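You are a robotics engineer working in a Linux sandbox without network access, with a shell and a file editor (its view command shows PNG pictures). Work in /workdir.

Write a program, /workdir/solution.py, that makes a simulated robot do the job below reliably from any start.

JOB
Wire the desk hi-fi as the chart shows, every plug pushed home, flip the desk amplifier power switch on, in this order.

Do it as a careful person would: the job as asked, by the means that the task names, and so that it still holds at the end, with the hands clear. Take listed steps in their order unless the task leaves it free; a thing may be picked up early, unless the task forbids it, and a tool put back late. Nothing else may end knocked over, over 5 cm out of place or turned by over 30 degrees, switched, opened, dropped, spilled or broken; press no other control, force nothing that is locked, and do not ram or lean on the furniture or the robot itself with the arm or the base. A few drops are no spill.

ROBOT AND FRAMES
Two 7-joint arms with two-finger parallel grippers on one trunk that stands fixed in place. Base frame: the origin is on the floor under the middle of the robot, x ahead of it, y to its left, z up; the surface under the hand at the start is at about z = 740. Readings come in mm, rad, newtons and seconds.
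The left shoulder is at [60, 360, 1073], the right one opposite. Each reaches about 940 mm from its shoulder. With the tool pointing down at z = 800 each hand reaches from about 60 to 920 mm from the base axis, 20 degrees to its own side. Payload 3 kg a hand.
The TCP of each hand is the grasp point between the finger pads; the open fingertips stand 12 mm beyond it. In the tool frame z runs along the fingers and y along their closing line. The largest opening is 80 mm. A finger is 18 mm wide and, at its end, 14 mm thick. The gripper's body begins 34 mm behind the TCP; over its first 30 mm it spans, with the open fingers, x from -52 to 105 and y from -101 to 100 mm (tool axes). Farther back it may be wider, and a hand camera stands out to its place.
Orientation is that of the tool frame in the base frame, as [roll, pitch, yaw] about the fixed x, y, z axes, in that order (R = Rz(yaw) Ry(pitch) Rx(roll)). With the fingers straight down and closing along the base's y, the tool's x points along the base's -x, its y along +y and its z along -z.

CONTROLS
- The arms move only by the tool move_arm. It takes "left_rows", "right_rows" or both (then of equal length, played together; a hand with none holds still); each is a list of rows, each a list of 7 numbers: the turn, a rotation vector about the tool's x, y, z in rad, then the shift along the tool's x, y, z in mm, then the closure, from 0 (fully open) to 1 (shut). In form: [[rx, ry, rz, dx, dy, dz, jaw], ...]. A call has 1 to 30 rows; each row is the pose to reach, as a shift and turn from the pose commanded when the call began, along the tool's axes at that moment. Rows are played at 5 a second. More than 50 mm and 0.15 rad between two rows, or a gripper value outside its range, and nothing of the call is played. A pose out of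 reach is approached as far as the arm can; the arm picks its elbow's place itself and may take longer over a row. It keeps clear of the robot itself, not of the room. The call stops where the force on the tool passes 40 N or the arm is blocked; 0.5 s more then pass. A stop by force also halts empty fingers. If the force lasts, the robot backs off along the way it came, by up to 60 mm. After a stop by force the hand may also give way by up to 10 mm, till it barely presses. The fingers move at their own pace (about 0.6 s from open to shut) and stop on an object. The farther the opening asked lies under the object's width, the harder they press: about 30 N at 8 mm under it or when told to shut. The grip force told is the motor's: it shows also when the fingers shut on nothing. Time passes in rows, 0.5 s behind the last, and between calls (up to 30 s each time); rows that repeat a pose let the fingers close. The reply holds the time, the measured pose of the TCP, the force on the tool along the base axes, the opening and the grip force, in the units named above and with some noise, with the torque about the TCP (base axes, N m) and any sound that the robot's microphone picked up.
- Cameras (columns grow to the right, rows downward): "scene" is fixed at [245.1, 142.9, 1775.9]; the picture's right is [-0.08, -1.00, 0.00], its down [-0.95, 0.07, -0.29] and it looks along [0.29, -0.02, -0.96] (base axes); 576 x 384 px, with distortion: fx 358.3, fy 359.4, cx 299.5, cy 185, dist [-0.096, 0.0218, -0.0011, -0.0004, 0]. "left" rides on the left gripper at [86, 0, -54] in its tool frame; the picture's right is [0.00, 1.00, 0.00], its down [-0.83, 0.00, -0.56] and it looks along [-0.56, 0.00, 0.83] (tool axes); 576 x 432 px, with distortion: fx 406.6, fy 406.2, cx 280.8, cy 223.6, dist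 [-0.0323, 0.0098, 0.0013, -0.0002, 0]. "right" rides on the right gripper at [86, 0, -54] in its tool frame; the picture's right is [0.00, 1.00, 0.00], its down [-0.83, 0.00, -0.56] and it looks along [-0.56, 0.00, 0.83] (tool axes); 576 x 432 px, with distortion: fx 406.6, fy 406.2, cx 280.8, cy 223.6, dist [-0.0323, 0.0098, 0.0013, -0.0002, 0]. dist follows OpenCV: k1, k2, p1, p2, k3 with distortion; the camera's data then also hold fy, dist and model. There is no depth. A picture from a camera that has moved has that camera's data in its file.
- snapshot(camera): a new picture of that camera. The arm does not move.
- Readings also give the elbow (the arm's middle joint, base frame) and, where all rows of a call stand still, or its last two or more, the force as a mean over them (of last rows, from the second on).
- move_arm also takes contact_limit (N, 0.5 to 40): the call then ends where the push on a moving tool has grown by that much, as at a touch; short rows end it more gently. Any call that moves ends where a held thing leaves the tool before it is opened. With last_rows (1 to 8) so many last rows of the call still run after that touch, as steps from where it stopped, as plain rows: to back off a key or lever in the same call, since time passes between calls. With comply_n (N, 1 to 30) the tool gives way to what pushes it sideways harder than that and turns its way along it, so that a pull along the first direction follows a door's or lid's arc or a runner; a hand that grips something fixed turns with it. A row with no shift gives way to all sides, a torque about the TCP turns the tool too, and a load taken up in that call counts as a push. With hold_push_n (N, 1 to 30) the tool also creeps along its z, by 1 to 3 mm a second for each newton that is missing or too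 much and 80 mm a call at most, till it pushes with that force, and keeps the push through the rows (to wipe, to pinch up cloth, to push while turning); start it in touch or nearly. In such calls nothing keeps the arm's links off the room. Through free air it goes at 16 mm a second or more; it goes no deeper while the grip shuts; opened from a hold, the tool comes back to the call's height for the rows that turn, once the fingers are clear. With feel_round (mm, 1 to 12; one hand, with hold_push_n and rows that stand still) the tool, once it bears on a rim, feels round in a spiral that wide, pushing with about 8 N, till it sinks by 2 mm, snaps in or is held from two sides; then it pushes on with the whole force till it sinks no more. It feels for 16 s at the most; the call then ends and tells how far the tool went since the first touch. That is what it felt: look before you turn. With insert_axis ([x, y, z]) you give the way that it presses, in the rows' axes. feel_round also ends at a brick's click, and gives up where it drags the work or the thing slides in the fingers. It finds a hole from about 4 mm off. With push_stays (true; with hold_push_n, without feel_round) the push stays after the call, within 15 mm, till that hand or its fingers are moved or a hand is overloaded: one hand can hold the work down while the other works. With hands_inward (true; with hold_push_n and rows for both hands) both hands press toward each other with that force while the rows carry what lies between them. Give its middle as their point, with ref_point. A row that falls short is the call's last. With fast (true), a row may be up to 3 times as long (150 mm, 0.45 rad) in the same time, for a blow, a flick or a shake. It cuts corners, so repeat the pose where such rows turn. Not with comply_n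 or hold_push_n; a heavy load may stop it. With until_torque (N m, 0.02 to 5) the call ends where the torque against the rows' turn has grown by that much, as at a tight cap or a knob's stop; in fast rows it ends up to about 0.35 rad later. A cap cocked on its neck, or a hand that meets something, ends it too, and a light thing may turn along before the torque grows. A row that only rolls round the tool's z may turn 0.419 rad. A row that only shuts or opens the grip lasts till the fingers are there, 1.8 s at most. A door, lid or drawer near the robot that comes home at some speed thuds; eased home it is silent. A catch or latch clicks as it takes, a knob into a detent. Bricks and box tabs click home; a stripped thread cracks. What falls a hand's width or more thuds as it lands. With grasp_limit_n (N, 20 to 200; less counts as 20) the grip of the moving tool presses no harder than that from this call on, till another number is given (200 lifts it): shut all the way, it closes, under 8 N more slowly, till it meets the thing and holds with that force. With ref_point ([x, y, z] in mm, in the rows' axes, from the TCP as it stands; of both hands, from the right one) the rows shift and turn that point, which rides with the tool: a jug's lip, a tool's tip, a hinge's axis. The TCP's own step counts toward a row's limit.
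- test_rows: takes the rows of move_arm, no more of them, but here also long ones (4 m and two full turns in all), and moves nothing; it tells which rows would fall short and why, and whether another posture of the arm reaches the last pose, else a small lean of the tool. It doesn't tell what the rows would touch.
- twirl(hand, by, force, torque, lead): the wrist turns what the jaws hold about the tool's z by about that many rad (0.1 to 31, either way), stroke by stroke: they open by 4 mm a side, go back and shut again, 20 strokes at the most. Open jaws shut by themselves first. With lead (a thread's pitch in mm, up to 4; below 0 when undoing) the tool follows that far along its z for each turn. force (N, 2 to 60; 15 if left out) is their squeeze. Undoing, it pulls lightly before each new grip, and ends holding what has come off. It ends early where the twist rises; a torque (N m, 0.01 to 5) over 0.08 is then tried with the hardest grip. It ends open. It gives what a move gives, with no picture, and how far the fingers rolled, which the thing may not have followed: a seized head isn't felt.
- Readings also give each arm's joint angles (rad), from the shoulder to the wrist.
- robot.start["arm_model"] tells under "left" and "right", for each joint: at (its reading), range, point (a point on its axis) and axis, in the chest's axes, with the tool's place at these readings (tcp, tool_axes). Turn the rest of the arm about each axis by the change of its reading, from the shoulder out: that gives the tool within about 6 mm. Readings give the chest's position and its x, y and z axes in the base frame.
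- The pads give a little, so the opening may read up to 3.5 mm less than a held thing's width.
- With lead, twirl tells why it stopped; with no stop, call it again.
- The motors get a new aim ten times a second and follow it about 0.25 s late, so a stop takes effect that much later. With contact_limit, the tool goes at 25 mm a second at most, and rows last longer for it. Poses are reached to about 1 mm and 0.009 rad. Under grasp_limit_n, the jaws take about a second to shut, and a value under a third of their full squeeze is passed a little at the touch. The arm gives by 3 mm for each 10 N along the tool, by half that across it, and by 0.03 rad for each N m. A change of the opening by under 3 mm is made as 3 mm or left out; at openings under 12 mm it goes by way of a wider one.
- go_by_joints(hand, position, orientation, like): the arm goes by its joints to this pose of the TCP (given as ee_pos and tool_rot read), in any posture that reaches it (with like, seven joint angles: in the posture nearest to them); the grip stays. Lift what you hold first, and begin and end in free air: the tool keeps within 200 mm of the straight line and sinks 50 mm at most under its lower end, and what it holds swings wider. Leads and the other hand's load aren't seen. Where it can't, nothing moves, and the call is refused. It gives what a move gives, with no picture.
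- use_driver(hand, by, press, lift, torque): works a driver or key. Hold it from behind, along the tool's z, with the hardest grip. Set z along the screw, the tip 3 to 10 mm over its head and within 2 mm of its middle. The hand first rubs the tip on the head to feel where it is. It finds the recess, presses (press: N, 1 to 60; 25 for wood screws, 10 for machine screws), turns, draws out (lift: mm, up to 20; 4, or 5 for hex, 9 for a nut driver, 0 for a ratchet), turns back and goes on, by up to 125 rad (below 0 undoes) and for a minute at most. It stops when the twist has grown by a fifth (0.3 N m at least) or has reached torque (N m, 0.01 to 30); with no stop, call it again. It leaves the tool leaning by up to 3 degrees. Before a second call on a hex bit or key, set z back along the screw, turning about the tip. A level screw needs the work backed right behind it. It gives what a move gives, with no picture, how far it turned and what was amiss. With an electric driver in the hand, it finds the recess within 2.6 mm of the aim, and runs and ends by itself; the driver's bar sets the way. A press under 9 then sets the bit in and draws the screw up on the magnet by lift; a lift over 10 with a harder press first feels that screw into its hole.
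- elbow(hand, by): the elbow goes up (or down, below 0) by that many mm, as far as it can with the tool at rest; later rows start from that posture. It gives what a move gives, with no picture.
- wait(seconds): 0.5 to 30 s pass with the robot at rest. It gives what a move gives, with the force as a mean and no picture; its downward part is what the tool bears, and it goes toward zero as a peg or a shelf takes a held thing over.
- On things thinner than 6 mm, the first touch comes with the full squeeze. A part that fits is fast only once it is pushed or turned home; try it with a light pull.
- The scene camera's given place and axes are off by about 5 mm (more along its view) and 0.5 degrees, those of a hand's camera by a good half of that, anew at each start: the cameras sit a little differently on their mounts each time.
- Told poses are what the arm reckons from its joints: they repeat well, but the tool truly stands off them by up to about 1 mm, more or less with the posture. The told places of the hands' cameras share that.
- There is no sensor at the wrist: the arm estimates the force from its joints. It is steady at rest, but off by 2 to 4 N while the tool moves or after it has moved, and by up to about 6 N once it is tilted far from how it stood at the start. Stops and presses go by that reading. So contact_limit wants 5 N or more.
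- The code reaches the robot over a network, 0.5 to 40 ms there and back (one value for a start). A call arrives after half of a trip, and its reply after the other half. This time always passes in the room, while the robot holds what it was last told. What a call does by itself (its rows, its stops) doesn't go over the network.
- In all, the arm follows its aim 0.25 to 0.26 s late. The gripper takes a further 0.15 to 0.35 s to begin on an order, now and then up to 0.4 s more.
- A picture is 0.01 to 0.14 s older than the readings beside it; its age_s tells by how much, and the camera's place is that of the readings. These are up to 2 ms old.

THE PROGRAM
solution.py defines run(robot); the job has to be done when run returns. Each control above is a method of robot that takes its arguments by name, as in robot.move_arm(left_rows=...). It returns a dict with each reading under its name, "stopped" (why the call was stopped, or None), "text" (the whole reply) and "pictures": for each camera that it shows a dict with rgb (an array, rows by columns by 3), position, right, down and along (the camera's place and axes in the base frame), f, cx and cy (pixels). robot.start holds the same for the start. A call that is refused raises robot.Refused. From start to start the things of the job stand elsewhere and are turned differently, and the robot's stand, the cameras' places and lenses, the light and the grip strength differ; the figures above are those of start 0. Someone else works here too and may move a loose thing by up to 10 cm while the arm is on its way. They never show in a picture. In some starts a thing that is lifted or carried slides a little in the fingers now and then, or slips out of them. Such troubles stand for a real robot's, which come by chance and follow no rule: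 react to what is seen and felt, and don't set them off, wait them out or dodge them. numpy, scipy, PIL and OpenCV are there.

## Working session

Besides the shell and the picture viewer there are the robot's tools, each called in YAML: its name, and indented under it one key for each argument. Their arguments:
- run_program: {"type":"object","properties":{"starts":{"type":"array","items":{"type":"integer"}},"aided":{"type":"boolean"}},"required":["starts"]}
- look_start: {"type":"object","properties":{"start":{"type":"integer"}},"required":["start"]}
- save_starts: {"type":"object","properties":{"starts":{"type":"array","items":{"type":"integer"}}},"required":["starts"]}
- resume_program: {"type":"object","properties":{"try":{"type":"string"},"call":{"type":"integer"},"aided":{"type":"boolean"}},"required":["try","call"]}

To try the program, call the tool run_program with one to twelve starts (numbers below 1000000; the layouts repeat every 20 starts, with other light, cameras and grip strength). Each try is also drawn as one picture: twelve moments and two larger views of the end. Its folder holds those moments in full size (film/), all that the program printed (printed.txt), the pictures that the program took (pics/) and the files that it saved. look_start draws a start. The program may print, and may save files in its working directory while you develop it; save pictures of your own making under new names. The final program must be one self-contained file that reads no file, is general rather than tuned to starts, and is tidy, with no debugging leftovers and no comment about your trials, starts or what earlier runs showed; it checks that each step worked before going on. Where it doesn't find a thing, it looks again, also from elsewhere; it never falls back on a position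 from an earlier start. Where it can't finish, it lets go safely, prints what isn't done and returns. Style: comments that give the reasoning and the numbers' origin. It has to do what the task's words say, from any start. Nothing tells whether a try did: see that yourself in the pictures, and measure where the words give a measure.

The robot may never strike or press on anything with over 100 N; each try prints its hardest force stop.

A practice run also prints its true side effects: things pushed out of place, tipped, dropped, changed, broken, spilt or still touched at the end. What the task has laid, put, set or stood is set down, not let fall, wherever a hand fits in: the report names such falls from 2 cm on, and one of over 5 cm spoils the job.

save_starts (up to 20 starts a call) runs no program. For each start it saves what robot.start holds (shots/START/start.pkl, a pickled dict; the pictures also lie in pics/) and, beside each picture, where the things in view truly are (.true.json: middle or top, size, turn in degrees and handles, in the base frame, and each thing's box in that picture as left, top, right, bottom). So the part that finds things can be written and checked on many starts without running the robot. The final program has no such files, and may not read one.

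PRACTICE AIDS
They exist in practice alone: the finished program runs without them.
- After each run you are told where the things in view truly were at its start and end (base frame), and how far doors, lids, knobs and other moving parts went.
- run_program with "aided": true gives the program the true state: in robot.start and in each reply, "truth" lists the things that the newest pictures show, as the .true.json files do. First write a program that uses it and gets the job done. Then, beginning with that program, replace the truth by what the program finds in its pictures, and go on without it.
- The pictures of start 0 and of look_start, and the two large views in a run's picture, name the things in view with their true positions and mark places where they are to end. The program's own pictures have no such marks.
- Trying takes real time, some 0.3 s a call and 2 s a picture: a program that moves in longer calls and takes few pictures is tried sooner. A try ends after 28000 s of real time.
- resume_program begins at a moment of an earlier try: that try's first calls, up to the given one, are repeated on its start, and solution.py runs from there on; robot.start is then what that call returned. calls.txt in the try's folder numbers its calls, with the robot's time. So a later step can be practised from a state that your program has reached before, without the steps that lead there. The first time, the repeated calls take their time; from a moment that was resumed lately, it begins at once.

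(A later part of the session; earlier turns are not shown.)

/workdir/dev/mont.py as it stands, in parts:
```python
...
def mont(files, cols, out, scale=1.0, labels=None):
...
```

run_program:
  starts: [101,102,103,104,105,106,107,108,109,110]
  aided: true

```text
start 101: the program crashed; ended at 0 s after 0 calls; force stops 0; side effects: none; picture: runs/008_start101/film.png
truly, at the start (base frame, mm): orange digital lead middle [432.0, 355.0, 743.0]; orange phono plug middle [486.0, 433.0, 747.0], turned -66.0 degrees; orange phono plug middle [527.0, 342.0, 747.0], turned -66.0 degrees; white signal lead middle [352.0, 282.0, 743.0]; white phono plug middle [445.0, 283.0, 747.0], turned -118.0 degrees; white phono plug middle [403.0, 204.0, 747.0], turned -118.0 degrees; red signal lead middle [433.0, 95.0, 743.0]; red phono plug middle [500.0, 161.0, 747.0], turned -74.0 degrees; red phono plug middle [525.0, 75.0, 747.0], turned -74.0 degrees; blue speaker lead middle [319.0, 279.0, 701.0]; blue banana plug middle [469.0, 551.0, 747.0], turned -84.0 degrees; blue banana plug middle [443.0, -12.0, 747.0], turned -101.0 degrees; green speaker lead middle [351.0, -170.0, 743.0]; green banana plug middle [436.0, -92.0, 747.0], turned -79.0 degrees; green banana plug middle [459.0, -210.0, 747.0], turned -79.0 degrees; right desk speaker middle [659.0, -210.0, 835.0], turned -86.0 degrees
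truly, at the end (base frame, mm): orange digital lead middle [432.0, 355.0, 743.0]; orange phono plug middle [486.0, 433.0, 747.0], turned -66.0 degrees; orange phono plug middle [527.0, 342.0, 747.0], turned -66.0 degrees; white signal lead middle [352.0, 282.0, 743.0]; white phono plug middle [445.0, 283.0, 747.0], turned -118.0 degrees; white phono plug middle [403.0, 204.0, 747.0], turned -118.0 degrees; red signal lead middle [433.0, 95.0, 743.0]; red phono plug middle [500.0, 161.0, 747.0], turned -74.0 degrees; red phono plug middle [525.0, 75.0, 747.0], turned -74.0 degrees; blue speaker lead middle [319.0, 279.0, 701.0]; blue banana plug middle [469.0, 551.0, 747.0], turned -84.0 degrees; blue banana plug middle [443.0, -12.0, 747.0], turned -101.0 degrees; green speaker lead middle [351.0, -170.0, 743.0]; green banana plug middle [436.0, -92.0, 747.0], turned -79.0 degrees; green banana plug middle [459.0, -210.0, 747.0], turned -79.0 degrees; right desk speaker middle [659.0, -210.0, 835.0], turned -86.0 degrees
Traceback (most recent call last):
  File "solution.py", line 52, in run
    sw=[t for t in robot.start['truth'] if 'switch' in t['name']][0]['pivot']
       ~~~~~~~~~~~~~~~~~~~~~~~~~~~~~~~~~~~~~~~~~~~~~~~~~~~~~~~~~~^^^
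IndexError: list index out of range

start 102: the program ran to its end; ended at 15 s after 21 calls; force stops 0; side effects: none; picture: runs/008_start102/film.png
truly, at the start (base frame, mm): orange digital lead middle [566.0, 378.0, 743.0]; orange phono plug middle [661.0, 391.0, 747.0], turned -114.0 degrees; orange phono plug middle [621.0, 299.0, 747.0], turned -114.0 degrees; white signal lead middle [532.0, 176.0, 743.0]; white phono plug middle [614.0, 220.0, 747.0], turned -90.0 degrees; white phono plug middle [614.0, 130.0, 747.0], turned -90.0 degrees; red signal lead middle [601.0, 32.0, 743.0]; red phono plug middle [688.0, 67.0, 747.0], turned -97.0 degrees; red phono plug middle [677.0, -22.0, 747.0], turned -97.0 degrees; blue speaker lead middle [477.0, 225.0, 736.0]; blue banana plug middle [674.0, 475.0, 747.0], turned -101.0 degrees; blue banana plug middle [568.0, -80.0, 747.0], turned -101.0 degrees; green speaker lead middle [555.0, -156.0, 743.0]; green banana plug middle [665.0, -111.0, 747.0], turned -101.0 degrees; green banana plug middle [641.0, -228.0, 747.0], turned -101.0 degrees; desk amplifier power switch middle [758.0, -128.0, 820.0], turned to -0.0 degrees (shut 0.0, open 36.0)
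truly, at the end (base frame, mm): orange digital lead middle [566.0, 378.0, 743.0]; orange phono plug middle [661.0, 391.0, 747.0], turned -114.0 degrees; orange phono plug middle [621.0, 299.0, 747.0], turned -114.0 degrees; white signal lead middle [532.0, 176.0, 743.0]; white phono plug middle [614.0, 220.0, 747.0], turned -90.0 degrees; white phono plug middle [614.0, 130.0, 747.0], turned -90.0 degrees; red signal lead middle [601.0, 32.0, 743.0]; red phono plug middle [688.0, 67.0, 747.0], turned -97.0 degrees; red phono plug middle [677.0, -22.0, 747.0], turned -97.0 degrees; blue speaker lead middle [477.0, 225.0, 736.0]; blue banana plug middle [674.0, 475.0, 747.0], turned -101.0 degrees; blue banana plug middle [568.0, -80.0, 747.0], turned -101.0 degrees; green speaker lead middle [555.0, -156.0, 743.0]; green banana plug middle [665.0, -111.0, 747.0], turned -101.0 degrees; green banana plug middle [641.0, -228.0, 747.0], turned -101.0 degrees; desk amplifier power switch middle [758.0, -128.0, 820.0], turned to -0.0 degrees (shut 0.0, open 36.0)
truly, parts that move: desk amplifier power switch turns from 0 (shut) to 36 (open) degrees: -0 at the start, -0 to -0 on the way, -0 at the end
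survey [-69.9, 375.9, 1372.1] [-45.0, -363.9, 1382.0]
cal [238.1, 353.0, 1347.0] [259.0, -306.2, 1325.9]
top [292.1, 366.0, 1303.0] [307.0, -310.1, 1281.0]
top [299.9, 394.0, 1291.9] [342.0, -202.1, 1117.9]
face [247.0, 397.0, 1338.1] [265.0, -213.1, 1281.0]
face [242.1, 328.9, 1341.9] [256.0, -265.0, 1316.1]
face [242.0, 277.1, 1331.0] [245.0, -331.0, 1339.9]

start 103: the program ran to its end; ended at 15 s after 21 calls; force stops 0; side effects: none; picture: runs/008_start103/film.png
truly, at the start (base frame, mm): orange digital lead middle [500.0, 200.0, 743.0]; orange phono plug middle [576.0, 143.0, 747.0], turned -95.0 degrees; white signal lead middle [455.0, -66.0, 745.0]; white phono plug middle [524.0, -6.0, 747.0], turned -79.0 degrees; white phono plug middle [548.0, -92.0, 747.0], turned -79.0 degrees; red signal lead middle [440.0, -66.0, 743.0]; red phono plug middle [534.0, -55.0, 747.0], turned -110.0 degrees; red phono plug middle [499.0, -138.0, 747.0], turned -112.0 degrees; blue speaker lead middle [434.0, 85.0, 744.0]; blue banana plug middle [575.0, 374.0, 747.0], turned -88.0 degrees; blue banana plug middle [594.0, -191.0, 747.0], turned -89.0 degrees; green speaker lead middle [393.0, -333.0, 743.0]; green banana plug middle [485.0, -264.0, 747.0], turned -85.0 degrees; green banana plug middle [496.0, -383.0, 747.0], turned -85.0 degrees; desk amplifier power switch middle [666.0, -273.0, 820.0], turned to -0.0 degrees (shut 0.0, open 36.0); right desk speaker middle [704.0, -416.0, 835.0], turned -93.0 degrees
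truly, at the end (base frame, mm): orange digital lead middle [500.0, 200.0, 743.0]; orange phono plug middle [585.0, 242.0, 747.0], turned -95.0 degrees; orange phono plug middle [576.0, 143.0, 747.0], turned -95.0 degrees; white signal lead middle [455.0, -66.0, 745.0]; white phono plug middle [524.0, -6.0, 747.0], turned -79.0 degrees; white phono plug middle [548.0, -92.0, 747.0], turned -79.0 degrees; red signal lead middle [440.0, -66.0, 743.0]; red phono plug middle [534.0, -55.0, 747.0], turned -110.0 degrees; red phono plug middle [499.0, -138.0, 747.0], turned -112.0 degrees; blue speaker lead middle [434.0, 85.0, 744.0]; blue banana plug middle [575.0, 374.0, 747.0], turned -88.0 degrees; blue banana plug middle [594.0, -191.0, 747.0], turned -89.0 degrees; green speaker lead middle [393.0, -333.0, 743.0]; green banana plug middle [485.0, -264.0, 747.0], turned -85.0 degrees; green banana plug middle [496.0, -383.0, 747.0], turned -85.0 degrees; right desk speaker middle [704.0, -416.0, 835.0], turned -93.0 degrees
truly, parts that move: desk amplifier power switch turns from 0 (shut) to 36 (open) degrees: -0 at the start, -0 to -0 on the way, -0 at the end
survey [-66.1, 394.2, 1372.0] [-45.0, -362.0, 1382.1]
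cal [183.0, 319.9, 1373.0] [174.9, -345.0, 1378.0]
top [224.0, 328.1, 1354.2] [220.9, -351.0, 1357.1]
top [218.8, 353.0, 1357.9] [265.0, -273.1, 1312.1]
face [189.0, 349.9, 1372.9] [208.1, -285.0, 1354.0]
face [196.0, 288.0, 1361.1] [194.9, -327.1, 1368.2]
face [201.9, 232.9, 1338.0] [189.0, -377.9, 1371.9]

start 104: the program ran to its end; ended at 15 s after 21 calls; force stops 0; side effects: none; picture: runs/008_start104/film.png
truly, at the start (base frame, mm): orange digital lead middle [409.0, 218.0, 743.0]; orange phono plug middle [480.0, 283.0, 747.0], turned -79.0 degrees; orange phono plug middle [499.0, 184.0, 747.0], turned -79.0 degrees; white signal lead middle [387.0, 70.0, 743.0]; white phono plug middle [449.0, 141.0, 747.0], turned -70.0 degrees; white phono plug middle [480.0, 56.0, 747.0], turned -70.0 degrees; red signal lead middle [398.0, -136.0, 743.0]; red phono plug middle [447.0, -55.0, 747.0], turned -60.0 degrees; red phono plug middle [492.0, -133.0, 747.0], turned -60.0 degrees; blue speaker lead middle [343.0, 65.0, 743.0]; blue banana plug middle [478.0, 353.0, 747.0], turned -88.0 degrees; blue banana plug middle [501.0, -211.0, 747.0], turned -88.0 degrees; green speaker lead middle [395.0, -324.0, 743.0]; green banana plug middle [500.0, -276.0, 747.0], turned -97.0 degrees; green banana plug middle [486.0, -395.0, 747.0], turned -97.0 degrees; desk amplifier power switch middle [623.0, -225.0, 820.0], turned to -0.0 degrees (shut 0.0, open 36.0)
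truly, at the end (base frame, mm): orange digital lead middle [409.0, 218.0, 743.0]; orange phono plug middle [499.0, 184.0, 747.0], turned -79.0 degrees; white signal lead middle [387.0, 70.0, 743.0]; white phono plug middle [449.0, 141.0, 747.0], turned -70.0 degrees; white phono plug middle [480.0, 56.0, 747.0], turned -70.0 degrees; red signal lead middle [398.0, -136.0, 743.0]; red phono plug middle [447.0, -55.0, 747.0], turned -60.0 degrees; red phono plug middle [492.0, -133.0, 747.0], turned -60.0 degrees; blue speaker lead middle [343.0, 65.0, 743.0]; blue banana plug middle [478.0, 353.0, 747.0], turned -88.0 degrees; blue banana plug middle [501.0, -211.0, 747.0], turned -88.0 degrees; green speaker lead middle [395.0, -324.0, 743.0]; green banana plug middle [500.0, -276.0, 747.0], turned -97.0 degrees; green banana plug middle [486.0, -395.0, 747.0], turned -97.0 degrees; right desk speaker middle [652.0, -347.0, 835.0], turned -90.0 degrees; desk converter middle [674.0, 80.0, 799.0], turned -90.0 degrees
truly, parts that move: desk amplifier power switch turns from 0 (shut) to 36 (open) degrees: -0 at the start, -0 to -0 on the way, -0 at the end
survey [-71.9, 371.1, 1371.9] [-46.9, -360.9, 1381.9]
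cal [145.0, 340.2, 1388.1] [148.0, -336.0, 1386.9]
top [185.9, 348.8, 1373.9] [190.1, -342.0, 1372.1]
top [186.1, 370.0, 1373.9] [253.1, -261.9, 1317.1]
face [162.0, 363.9, 1383.1] [194.1, -275.1, 1358.1]
face [173.0, 321.9, 1376.9] [175.9, -319.1, 1374.9]
face [188.1, 275.9, 1361.2] [162.0, -360.0, 1382.8]

start 105: the program ran to its end; ended at 14 s after 21 calls; force stops 0; side effects: none; picture: runs/008_start105/film.png
truly, at the start (base frame, mm): orange digital lead middle [390.0, 345.0, 743.0]; orange phono plug middle [484.0, 365.0, 747.0], turned -108.0 degrees; orange phono plug middle [453.0, 278.0, 747.0], turned -103.0 degrees; white signal lead middle [482.0, 219.0, 743.0]; white phono plug middle [558.0, 275.0, 747.0], turned -82.0 degrees; white phono plug middle [570.0, 186.0, 747.0], turned -82.0 degrees; red signal lead middle [481.0, 42.0, 743.0]; red phono plug middle [575.0, 46.0, 747.0], turned -116.0 degrees; red phono plug middle [536.0, -35.0, 747.0], turned -116.0 degrees; blue speaker lead middle [367.0, 179.0, 701.0]; blue banana plug middle [522.0, 448.0, 747.0], turned -84.0 degrees; blue banana plug middle [487.0, -115.0, 747.0], turned -102.0 degrees; green speaker lead middle [433.0, -241.0, 743.0]; green banana plug middle [525.0, -171.0, 747.0], turned -84.0 degrees; green banana plug middle [538.0, -290.0, 747.0], turned -84.0 degrees; desk amplifier power switch middle [657.0, -123.0, 820.0], turned to -0.0 degrees (shut 0.0, open 36.0)
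truly, at the end (base frame, mm): orange digital lead middle [390.0, 345.0, 743.0]; white signal lead middle [482.0, 219.0, 743.0]; white phono plug middle [558.0, 275.0, 747.0], turned -82.0 degrees; white phono plug middle [570.0, 186.0, 747.0], turned -82.0 degrees; red signal lead middle [481.0, 42.0, 743.0]; red phono plug middle [575.0, 46.0, 747.0], turned -116.0 degrees; red phono plug middle [536.0, -35.0, 747.0], turned -116.0 degrees; blue speaker lead middle [367.0, 179.0, 701.0]; blue banana plug middle [487.0, -115.0, 747.0], turned -102.0 degrees; green speaker lead middle [433.0, -241.0, 743.0]; green banana plug middle [525.0, -171.0, 747.0], turned -84.0 degrees; green banana plug middle [538.0, -290.0, 747.0], turned -84.0 degrees; right desk speaker middle [709.0, -265.0, 835.0], turned -95.0 degrees; desk converter middle [708.0, 181.0, 799.0], turned -89.0 degrees; desk disc player middle [714.0, 351.0, 774.0], turned -92.0 degrees; desk amplifier middle [711.0, -40.0, 810.0], turned -92.0 degrees
truly, parts that move: desk amplifier power switch turns from 0 (shut) to 36 (open) degrees: -0 at the start, -0 to -0 on the way, -0 at the end
survey [-73.8, 361.8, 1371.1] [-39.1, -378.9, 1384.0]
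cal [164.1, 360.0, 1381.8] [190.9, -304.9, 1366.8]
top [215.0, 370.9, 1360.1] [230.9, -309.8, 1347.1]
top [227.0, 396.9, 1351.1] [291.0, -200.2, 1240.0]
face [190.8, 393.8, 1370.0] [216.0, -218.0, 1322.2]
face [184.0, 341.0, 1374.1] [202.1, -270.0, 1352.9]
face [190.0, 298.0, 1366.1] [188.2, -329.2, 1371.8]

start 106: the program ran to its end; ended at 14 s after 21 calls; force stops 0; side effects: none; picture: runs/008_start106/film.png
truly, at the start (base frame, mm): orange digital lead middle [470.0, 146.0, 743.0]; orange phono plug middle [509.0, 234.0, 747.0], turned -56.0 degrees; orange phono plug middle [566.0, 151.0, 747.0], turned -55.0 degrees; white signal lead middle [551.0, 165.0, 743.0]; white phono plug middle [625.0, 223.0, 747.0], turned -80.0 degrees; white phono plug middle [640.0, 134.0, 747.0], turned -80.0 degrees; red signal lead middle [545.0, -3.0, 743.0]; red phono plug middle [637.0, 14.0, 747.0], turned -109.0 degrees; red phono plug middle [609.0, -72.0, 747.0], turned -109.0 degrees; blue speaker lead middle [395.0, 170.0, 687.0]; blue banana plug middle [574.0, 415.0, 747.0], turned -93.0 degrees; blue banana plug middle [460.0, -156.0, 747.0], turned -121.0 degrees; green speaker lead middle [508.0, -204.0, 743.0]; green banana plug middle [623.0, -189.0, 747.0], turned -114.0 degrees; green banana plug middle [574.0, -299.0, 747.0], turned -114.0 degrees; desk amplifier power switch middle [717.0, -176.0, 820.0], turned to -0.0 degrees (shut 0.0, open 36.0)
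truly, at the end (base frame, mm): orange phono plug middle [566.0, 151.0, 747.0], turned -55.0 degrees; white signal lead middle [551.0, 165.0, 743.0]; white phono plug middle [625.0, 223.0, 747.0], turned -80.0 degrees; white phono plug middle [640.0, 134.0, 747.0], turned -80.0 degrees; red signal lead middle [545.0, -3.0, 743.0]; red phono plug middle [637.0, 14.0, 747.0], turned -109.0 degrees; red phono plug middle [609.0, -72.0, 747.0], turned -109.0 degrees; blue speaker lead middle [395.0, 170.0, 687.0]; blue banana plug middle [574.0, 415.0, 747.0], turned -93.0 degrees; blue banana plug middle [460.0, -156.0, 747.0], turned -121.0 degrees; green speaker lead middle [508.0, -204.0, 743.0]; green banana plug middle [623.0, -189.0, 747.0], turned -114.0 degrees; green banana plug middle [574.0, -299.0, 747.0], turned -114.0 degrees; desk amplifier power switch middle [717.0, -176.0, 820.0], turned to -0.0 degrees (shut 0.0, open 36.0); right desk speaker middle [766.0, -304.0, 835.0], turned -100.0 degrees; desk converter middle [774.0, 130.0, 799.0], turned -90.0 degrees
truly, parts that move: desk amplifier power switch turns from 0 (shut) to 36 (open) degrees: -0 at the start, -0 to -0 on the way, -0 at the end
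survey [-72.9, 366.9, 1371.2] [-42.2, -370.0, 1383.1]
cal [211.1, 348.0, 1361.9] [222.0, -317.9, 1353.0]
top [259.0, 359.0, 1332.2] [268.9, -323.8, 1321.0]
top [266.0, 387.1, 1325.0] [317.2, -213.1, 1210.0]
face [222.0, 385.1, 1356.0] [240.2, -235.1, 1314.8]
face [220.1, 317.9, 1354.8] [229.9, -284.9, 1342.1]
face [224.0, 268.0, 1339.8] [220.0, -346.9, 1357.0]

start 107: the program ran to its end; ended at 14 s after 21 calls; force stops 0; side effects: none; picture: runs/008_start107/film.png
truly, at the start (base frame, mm): orange digital lead middle [416.0, 124.0, 743.0]; orange phono plug middle [490.0, 185.0, 747.0], turned -82.0 degrees; orange phono plug middle [504.0, 86.0, 747.0], turned -82.0 degrees; white signal lead middle [499.0, 156.0, 743.0]; white phono plug middle [589.0, 183.0, 747.0], turned -102.0 degrees; white phono plug middle [571.0, 95.0, 747.0], turned -101.0 degrees; red signal lead middle [488.0, -53.0, 743.0]; red phono plug middle [572.0, -11.0, 747.0], turned -92.0 degrees; red phono plug middle [568.0, -101.0, 747.0], turned -92.0 degrees; blue speaker lead middle [390.0, 111.0, 742.0]; blue banana plug middle [507.0, 407.0, 747.0], turned -84.0 degrees; blue banana plug middle [564.0, -155.0, 747.0], turned -84.0 degrees; green speaker lead middle [411.0, -264.0, 743.0]; green banana plug middle [512.0, -208.0, 747.0], turned -93.0 degrees; green banana plug middle [507.0, -328.0, 747.0], turned -92.0 degrees; desk amplifier power switch middle [673.0, -225.0, 820.0], turned to -0.0 degrees (shut 0.0, open 36.0)
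truly, at the end (base frame, mm): orange digital lead middle [416.0, 124.0, 743.0]; orange phono plug middle [504.0, 86.0, 747.0], turned -82.0 degrees; white signal lead middle [499.0, 156.0, 743.0]; white phono plug middle [589.0, 183.0, 747.0], turned -102.0 degrees; white phono plug middle [571.0, 95.0, 747.0], turned -101.0 degrees; red signal lead middle [488.0, -53.0, 743.0]; red phono plug middle [572.0, -11.0, 747.0], turned -92.0 degrees; red phono plug middle [568.0, -101.0, 747.0], turned -92.0 degrees; blue speaker lead middle [390.0, 111.0, 742.0]; blue banana plug middle [564.0, -155.0, 747.0], turned -84.0 degrees; green speaker lead middle [411.0, -264.0, 743.0]; green banana plug middle [512.0, -208.0, 747.0], turned -93.0 degrees; green banana plug middle [507.0, -328.0, 747.0], turned -92.0 degrees; right desk speaker middle [705.0, -370.0, 835.0], turned -96.0 degrees; desk converter middle [724.0, 80.0, 799.0], turned -90.0 degrees; desk disc player middle [724.0, 245.0, 774.0], turned -90.0 degrees
truly, parts that move: desk amplifier power switch turns from 0 (shut) to 36 (open) degrees: -0 at the start, -0 to -0 on the way, -0 at the end
survey [-69.9, 377.0, 1372.2] [-48.1, -356.9, 1381.0]
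cal [180.9, 334.9, 1375.1] [184.9, -336.0, 1374.2]
top [226.8, 343.9, 1353.0] [231.0, -342.9, 1351.1]
top [228.0, 369.0, 1353.0] [286.0, -253.9, 1284.1]
face [194.1, 365.0, 1371.0] [218.9, -267.9, 1342.9]
face [197.1, 306.0, 1364.9] [204.0, -312.1, 1362.0]
face [204.9, 257.0, 1346.9] [194.1, -366.0, 1370.8]

start 108: the program ran to its end; ended at 15 s after 21 calls; force stops 0; side effects: none; picture: runs/008_start108/film.png
truly, at the start (base frame, mm): orange digital lead middle [445.0, 155.0, 743.0]; orange phono plug middle [514.0, 222.0, 747.0], turned -77.0 degrees; orange phono plug middle [536.0, 124.0, 747.0], turned -77.0 degrees; white signal lead middle [501.0, -15.0, 744.0]; white phono plug middle [595.0, -10.0, 747.0], turned -115.0 degrees; white phono plug middle [556.0, -92.0, 747.0], turned -116.0 degrees; red signal lead middle [539.0, -100.0, 743.0]; red phono plug middle [621.0, -55.0, 747.0], turned -90.0 degrees; red phono plug middle [622.0, -145.0, 747.0], turned -90.0 degrees; blue speaker lead middle [407.0, 46.0, 693.0]; blue banana plug middle [529.0, 333.0, 747.0], turned -80.0 degrees; blue banana plug middle [549.0, -230.0, 747.0], turned -97.0 degrees; green speaker lead middle [534.0, -317.0, 743.0]; green banana plug middle [628.0, -250.0, 747.0], turned -86.0 degrees; green banana plug middle [636.0, -370.0, 747.0], turned -86.0 degrees; desk amplifier power switch middle [699.0, -272.0, 820.0], turned to -0.0 degrees (shut 0.0, open 36.0)
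truly, at the end (base frame, mm): orange digital lead middle [445.0, 155.0, 743.0]; orange phono plug middle [536.0, 124.0, 747.0], turned -77.0 degrees; white signal lead middle [501.0, -15.0, 744.0]; white phono plug middle [595.0, -10.0, 747.0], turned -115.0 degrees; white phono plug middle [556.0, -92.0, 747.0], turned -116.0 degrees; red signal lead middle [539.0, -100.0, 743.0]; red phono plug middle [621.0, -55.0, 747.0], turned -90.0 degrees; red phono plug middle [622.0, -145.0, 747.0], turned -90.0 degrees; blue speaker lead middle [407.0, 46.0, 693.0]; blue banana plug middle [529.0, 333.0, 747.0], turned -80.0 degrees; blue banana plug middle [549.0, -230.0, 747.0], turned -97.0 degrees; green speaker lead middle [534.0, -317.0, 743.0]; green banana plug middle [628.0, -250.0, 747.0], turned -86.0 degrees; green banana plug middle [636.0, -370.0, 747.0], turned -86.0 degrees; desk amplifier power switch middle [699.0, -272.0, 820.0], turned to -0.0 degrees (shut 0.0, open 36.0); right desk speaker middle [763.0, -395.0, 835.0], turned -91.0 degrees
truly, parts that move: desk amplifier power switch turns from 0 (shut) to 36 (open) degrees: -0 at the start, -0 to -0 on the way, -0 at the end
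survey [-69.1, 392.0, 1370.9] [-47.0, -361.0, 1382.0]
cal [205.9, 317.0, 1361.9] [200.9, -344.0, 1367.0]
top [248.0, 325.1, 1337.9] [247.0, -350.9, 1340.9]
top [245.3, 351.9, 1341.9] [288.1, -267.0, 1286.8]
face [209.0, 347.9, 1363.0] [224.0, -278.9, 1343.1]
face [212.1, 281.9, 1351.1] [215.0, -325.0, 1359.0]
face [219.1, 229.0, 1326.7] [209.1, -382.9, 1363.0]

start 109: the program ran to its end; ended at 14 s after 21 calls; force stops 0; side effects: none; picture: runs/008_start109/film.png
truly, at the start (base frame, mm): orange digital lead middle [485.0, 358.0, 743.0]; orange phono plug middle [576.0, 387.0, 747.0], turned -104.0 degrees; orange phono plug middle [552.0, 290.0, 747.0], turned -104.0 degrees; white signal lead middle [529.0, 192.0, 743.0]; white phono plug middle [618.0, 221.0, 747.0], turned -101.0 degrees; white phono plug middle [601.0, 132.0, 747.0], turned -101.0 degrees; red signal lead middle [552.0, 62.0, 743.0]; red phono plug middle [646.0, 63.0, 747.0], turned -118.0 degrees; red phono plug middle [603.0, -16.0, 747.0], turned -118.0 degrees; blue speaker lead middle [457.0, 180.0, 712.0]; blue banana plug middle [555.0, 479.0, 747.0], turned -81.0 degrees; blue banana plug middle [644.0, -79.0, 747.0], turned -89.0 degrees; green speaker lead middle [557.0, -293.0, 743.0]; green banana plug middle [625.0, -200.0, 747.0], turned -68.0 degrees; green banana plug middle [671.0, -311.0, 747.0], turned -67.0 degrees; desk amplifier power switch middle [773.0, -125.0, 820.0], turned to -0.0 degrees (shut 0.0, open 36.0)
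truly, at the end (base frame, mm): orange digital lead middle [485.0, 358.0, 743.0]; orange phono plug middle [576.0, 387.0, 747.0], turned -104.0 degrees; white phono plug middle [618.0, 221.0, 747.0], turned -101.0 degrees; white phono plug middle [601.0, 132.0, 747.0], turned -101.0 degrees; red signal lead middle [552.0, 62.0, 743.0]; red phono plug middle [646.0, 63.0, 747.0], turned -118.0 degrees; red phono plug middle [603.0, -16.0, 747.0], turned -118.0 degrees; blue speaker lead middle [457.0, 180.0, 712.0]; blue banana plug middle [555.0, 479.0, 747.0], turned -81.0 degrees; blue banana plug middle [644.0, -79.0, 747.0], turned -89.0 degrees; green speaker lead middle [557.0, -293.0, 743.0]; green banana plug middle [625.0, -200.0, 747.0], turned -68.0 degrees; green banana plug middle [671.0, -311.0, 747.0], turned -67.0 degrees; right desk speaker middle [802.0, -270.0, 835.0], turned -95.0 degrees; desk converter middle [824.0, 180.0, 799.0], turned -90.0 degrees; desk disc player middle [824.0, 345.0, 774.0], turned -90.0 degrees
truly, parts that move: desk amplifier power switch turns from 0 (shut) to 36 (open) degrees: -0 at the start, -0 to -0 on the way, -0 at the end
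survey [-72.1, 369.9, 1372.0] [-39.8, -375.1, 1384.1]
cal [249.0, 356.8, 1339.1] [266.0, -297.1, 1319.1]
top [304.1, 371.0, 1289.9] [316.0, -300.2, 1267.2]
top [307.9, 395.2, 1282.1] [348.1, -213.1, 1117.9]
face [255.1, 403.9, 1330.9] [274.9, -213.0, 1271.1]
face [250.0, 332.1, 1337.1] [265.1, -265.0, 1309.2]
face [252.0, 281.0, 1325.1] [255.0, -332.1, 1334.0]

start 110: the program ran to its end; ended at 15 s after 21 calls; force stops 0; side effects: none; picture: runs/008_start110/film.png
truly, at the start (base frame, mm): orange digital lead middle [442.0, 240.0, 743.0]; orange phono plug middle [495.0, 320.0, 747.0], turned -66.0 degrees; orange phono plug middle [536.0, 229.0, 747.0], turned -65.0 degrees; white signal lead middle [388.0, 100.0, 743.0]; white phono plug middle [480.0, 122.0, 747.0], turned -106.0 degrees; white phono plug middle [456.0, 34.0, 747.0], turned -105.0 degrees; red signal lead middle [492.0, -54.0, 743.0]; red phono plug middle [547.0, 22.0, 747.0], turned -64.0 degrees; red phono plug middle [586.0, -59.0, 747.0], turned -64.0 degrees; blue speaker lead middle [383.0, 151.0, 736.0]; blue banana plug middle [583.0, 401.0, 747.0], turned -101.0 degrees; blue banana plug middle [477.0, -153.0, 747.0], turned -101.0 degrees; green speaker lead middle [459.0, -268.0, 743.0]; green banana plug middle [561.0, -215.0, 747.0], turned -94.0 degrees; green banana plug middle [553.0, -334.0, 747.0], turned -94.0 degrees; desk amplifier power switch middle [656.0, -232.0, 820.0], turned to -0.0 degrees (shut 0.0, open 36.0)
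truly, at the end (base frame, mm): white signal lead middle [388.0, 100.0, 743.0]; white phono plug middle [480.0, 122.0, 747.0], turned -106.0 degrees; white phono plug middle [456.0, 34.0, 747.0], turned -105.0 degrees; red signal lead middle [492.0, -54.0, 743.0]; red phono plug middle [547.0, 22.0, 747.0], turned -64.0 degrees; red phono plug middle [586.0, -59.0, 747.0], turned -64.0 degrees; blue speaker lead middle [383.0, 151.0, 736.0]; blue banana plug middle [583.0, 401.0, 747.0], turned -101.0 degrees; blue banana plug middle [477.0, -153.0, 747.0], turned -101.0 degrees; green speaker lead middle [459.0, -268.0, 743.0]; green banana plug middle [561.0, -215.0, 747.0], turned -94.0 degrees; green banana plug middle [553.0, -334.0, 747.0], turned -94.0 degrees; desk amplifier power switch middle [656.0, -232.0, 820.0], turned to -0.0 degrees (shut 0.0, open 36.0); right desk speaker middle [724.0, -359.0, 835.0], turned -91.0 degrees; desk converter middle [724.0, 80.0, 799.0], turned -90.0 degrees; desk disc player middle [724.0, 245.0, 774.0], turned -90.0 degrees
truly, parts that move: desk amplifier power switch turns from 0 (shut) to 36 (open) degrees: -0 at the start, -0 to -0 on the way, -0 at the end
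survey [-69.9, 378.0, 1371.9] [-45.0, -364.0, 1382.0]
cal [169.9, 335.1, 1379.0] [172.2, -335.9, 1379.0]
top [215.0, 343.0, 1360.2] [215.2, -342.1, 1360.1]
top [213.8, 367.1, 1360.9] [269.7, -256.9, 1301.1]
face [184.0, 363.0, 1375.0] [209.0, -270.0, 1349.1]
face [188.0, 306.8, 1368.9] [193.0, -315.0, 1367.9]
face [197.9, 257.0, 1351.0] [183.0, -365.0, 1376.0]
```

```bash
cd /workdir; df -h . | tail -1; python3 - <<'E'
import sys; sys.path.insert(0,'dev')
from geo import *; from base import *; from mont import mont
ims=[];lab=[]
for s in (103,105,108,110):
    L=pickle.load(open(f'runs/008_start{s}/log.pkl','rb'))
    for k in (0,1,7,11):
        t,h,r=L[k]; ims.append(r['pictures'][h]['rgb']); lab.append(f'{s} {k} {t} {h}')
mont(ims,4,'view/a.png',.8,lab)
E
```

```text
/dev/vda        252G  1.8G   80G   3% /
```

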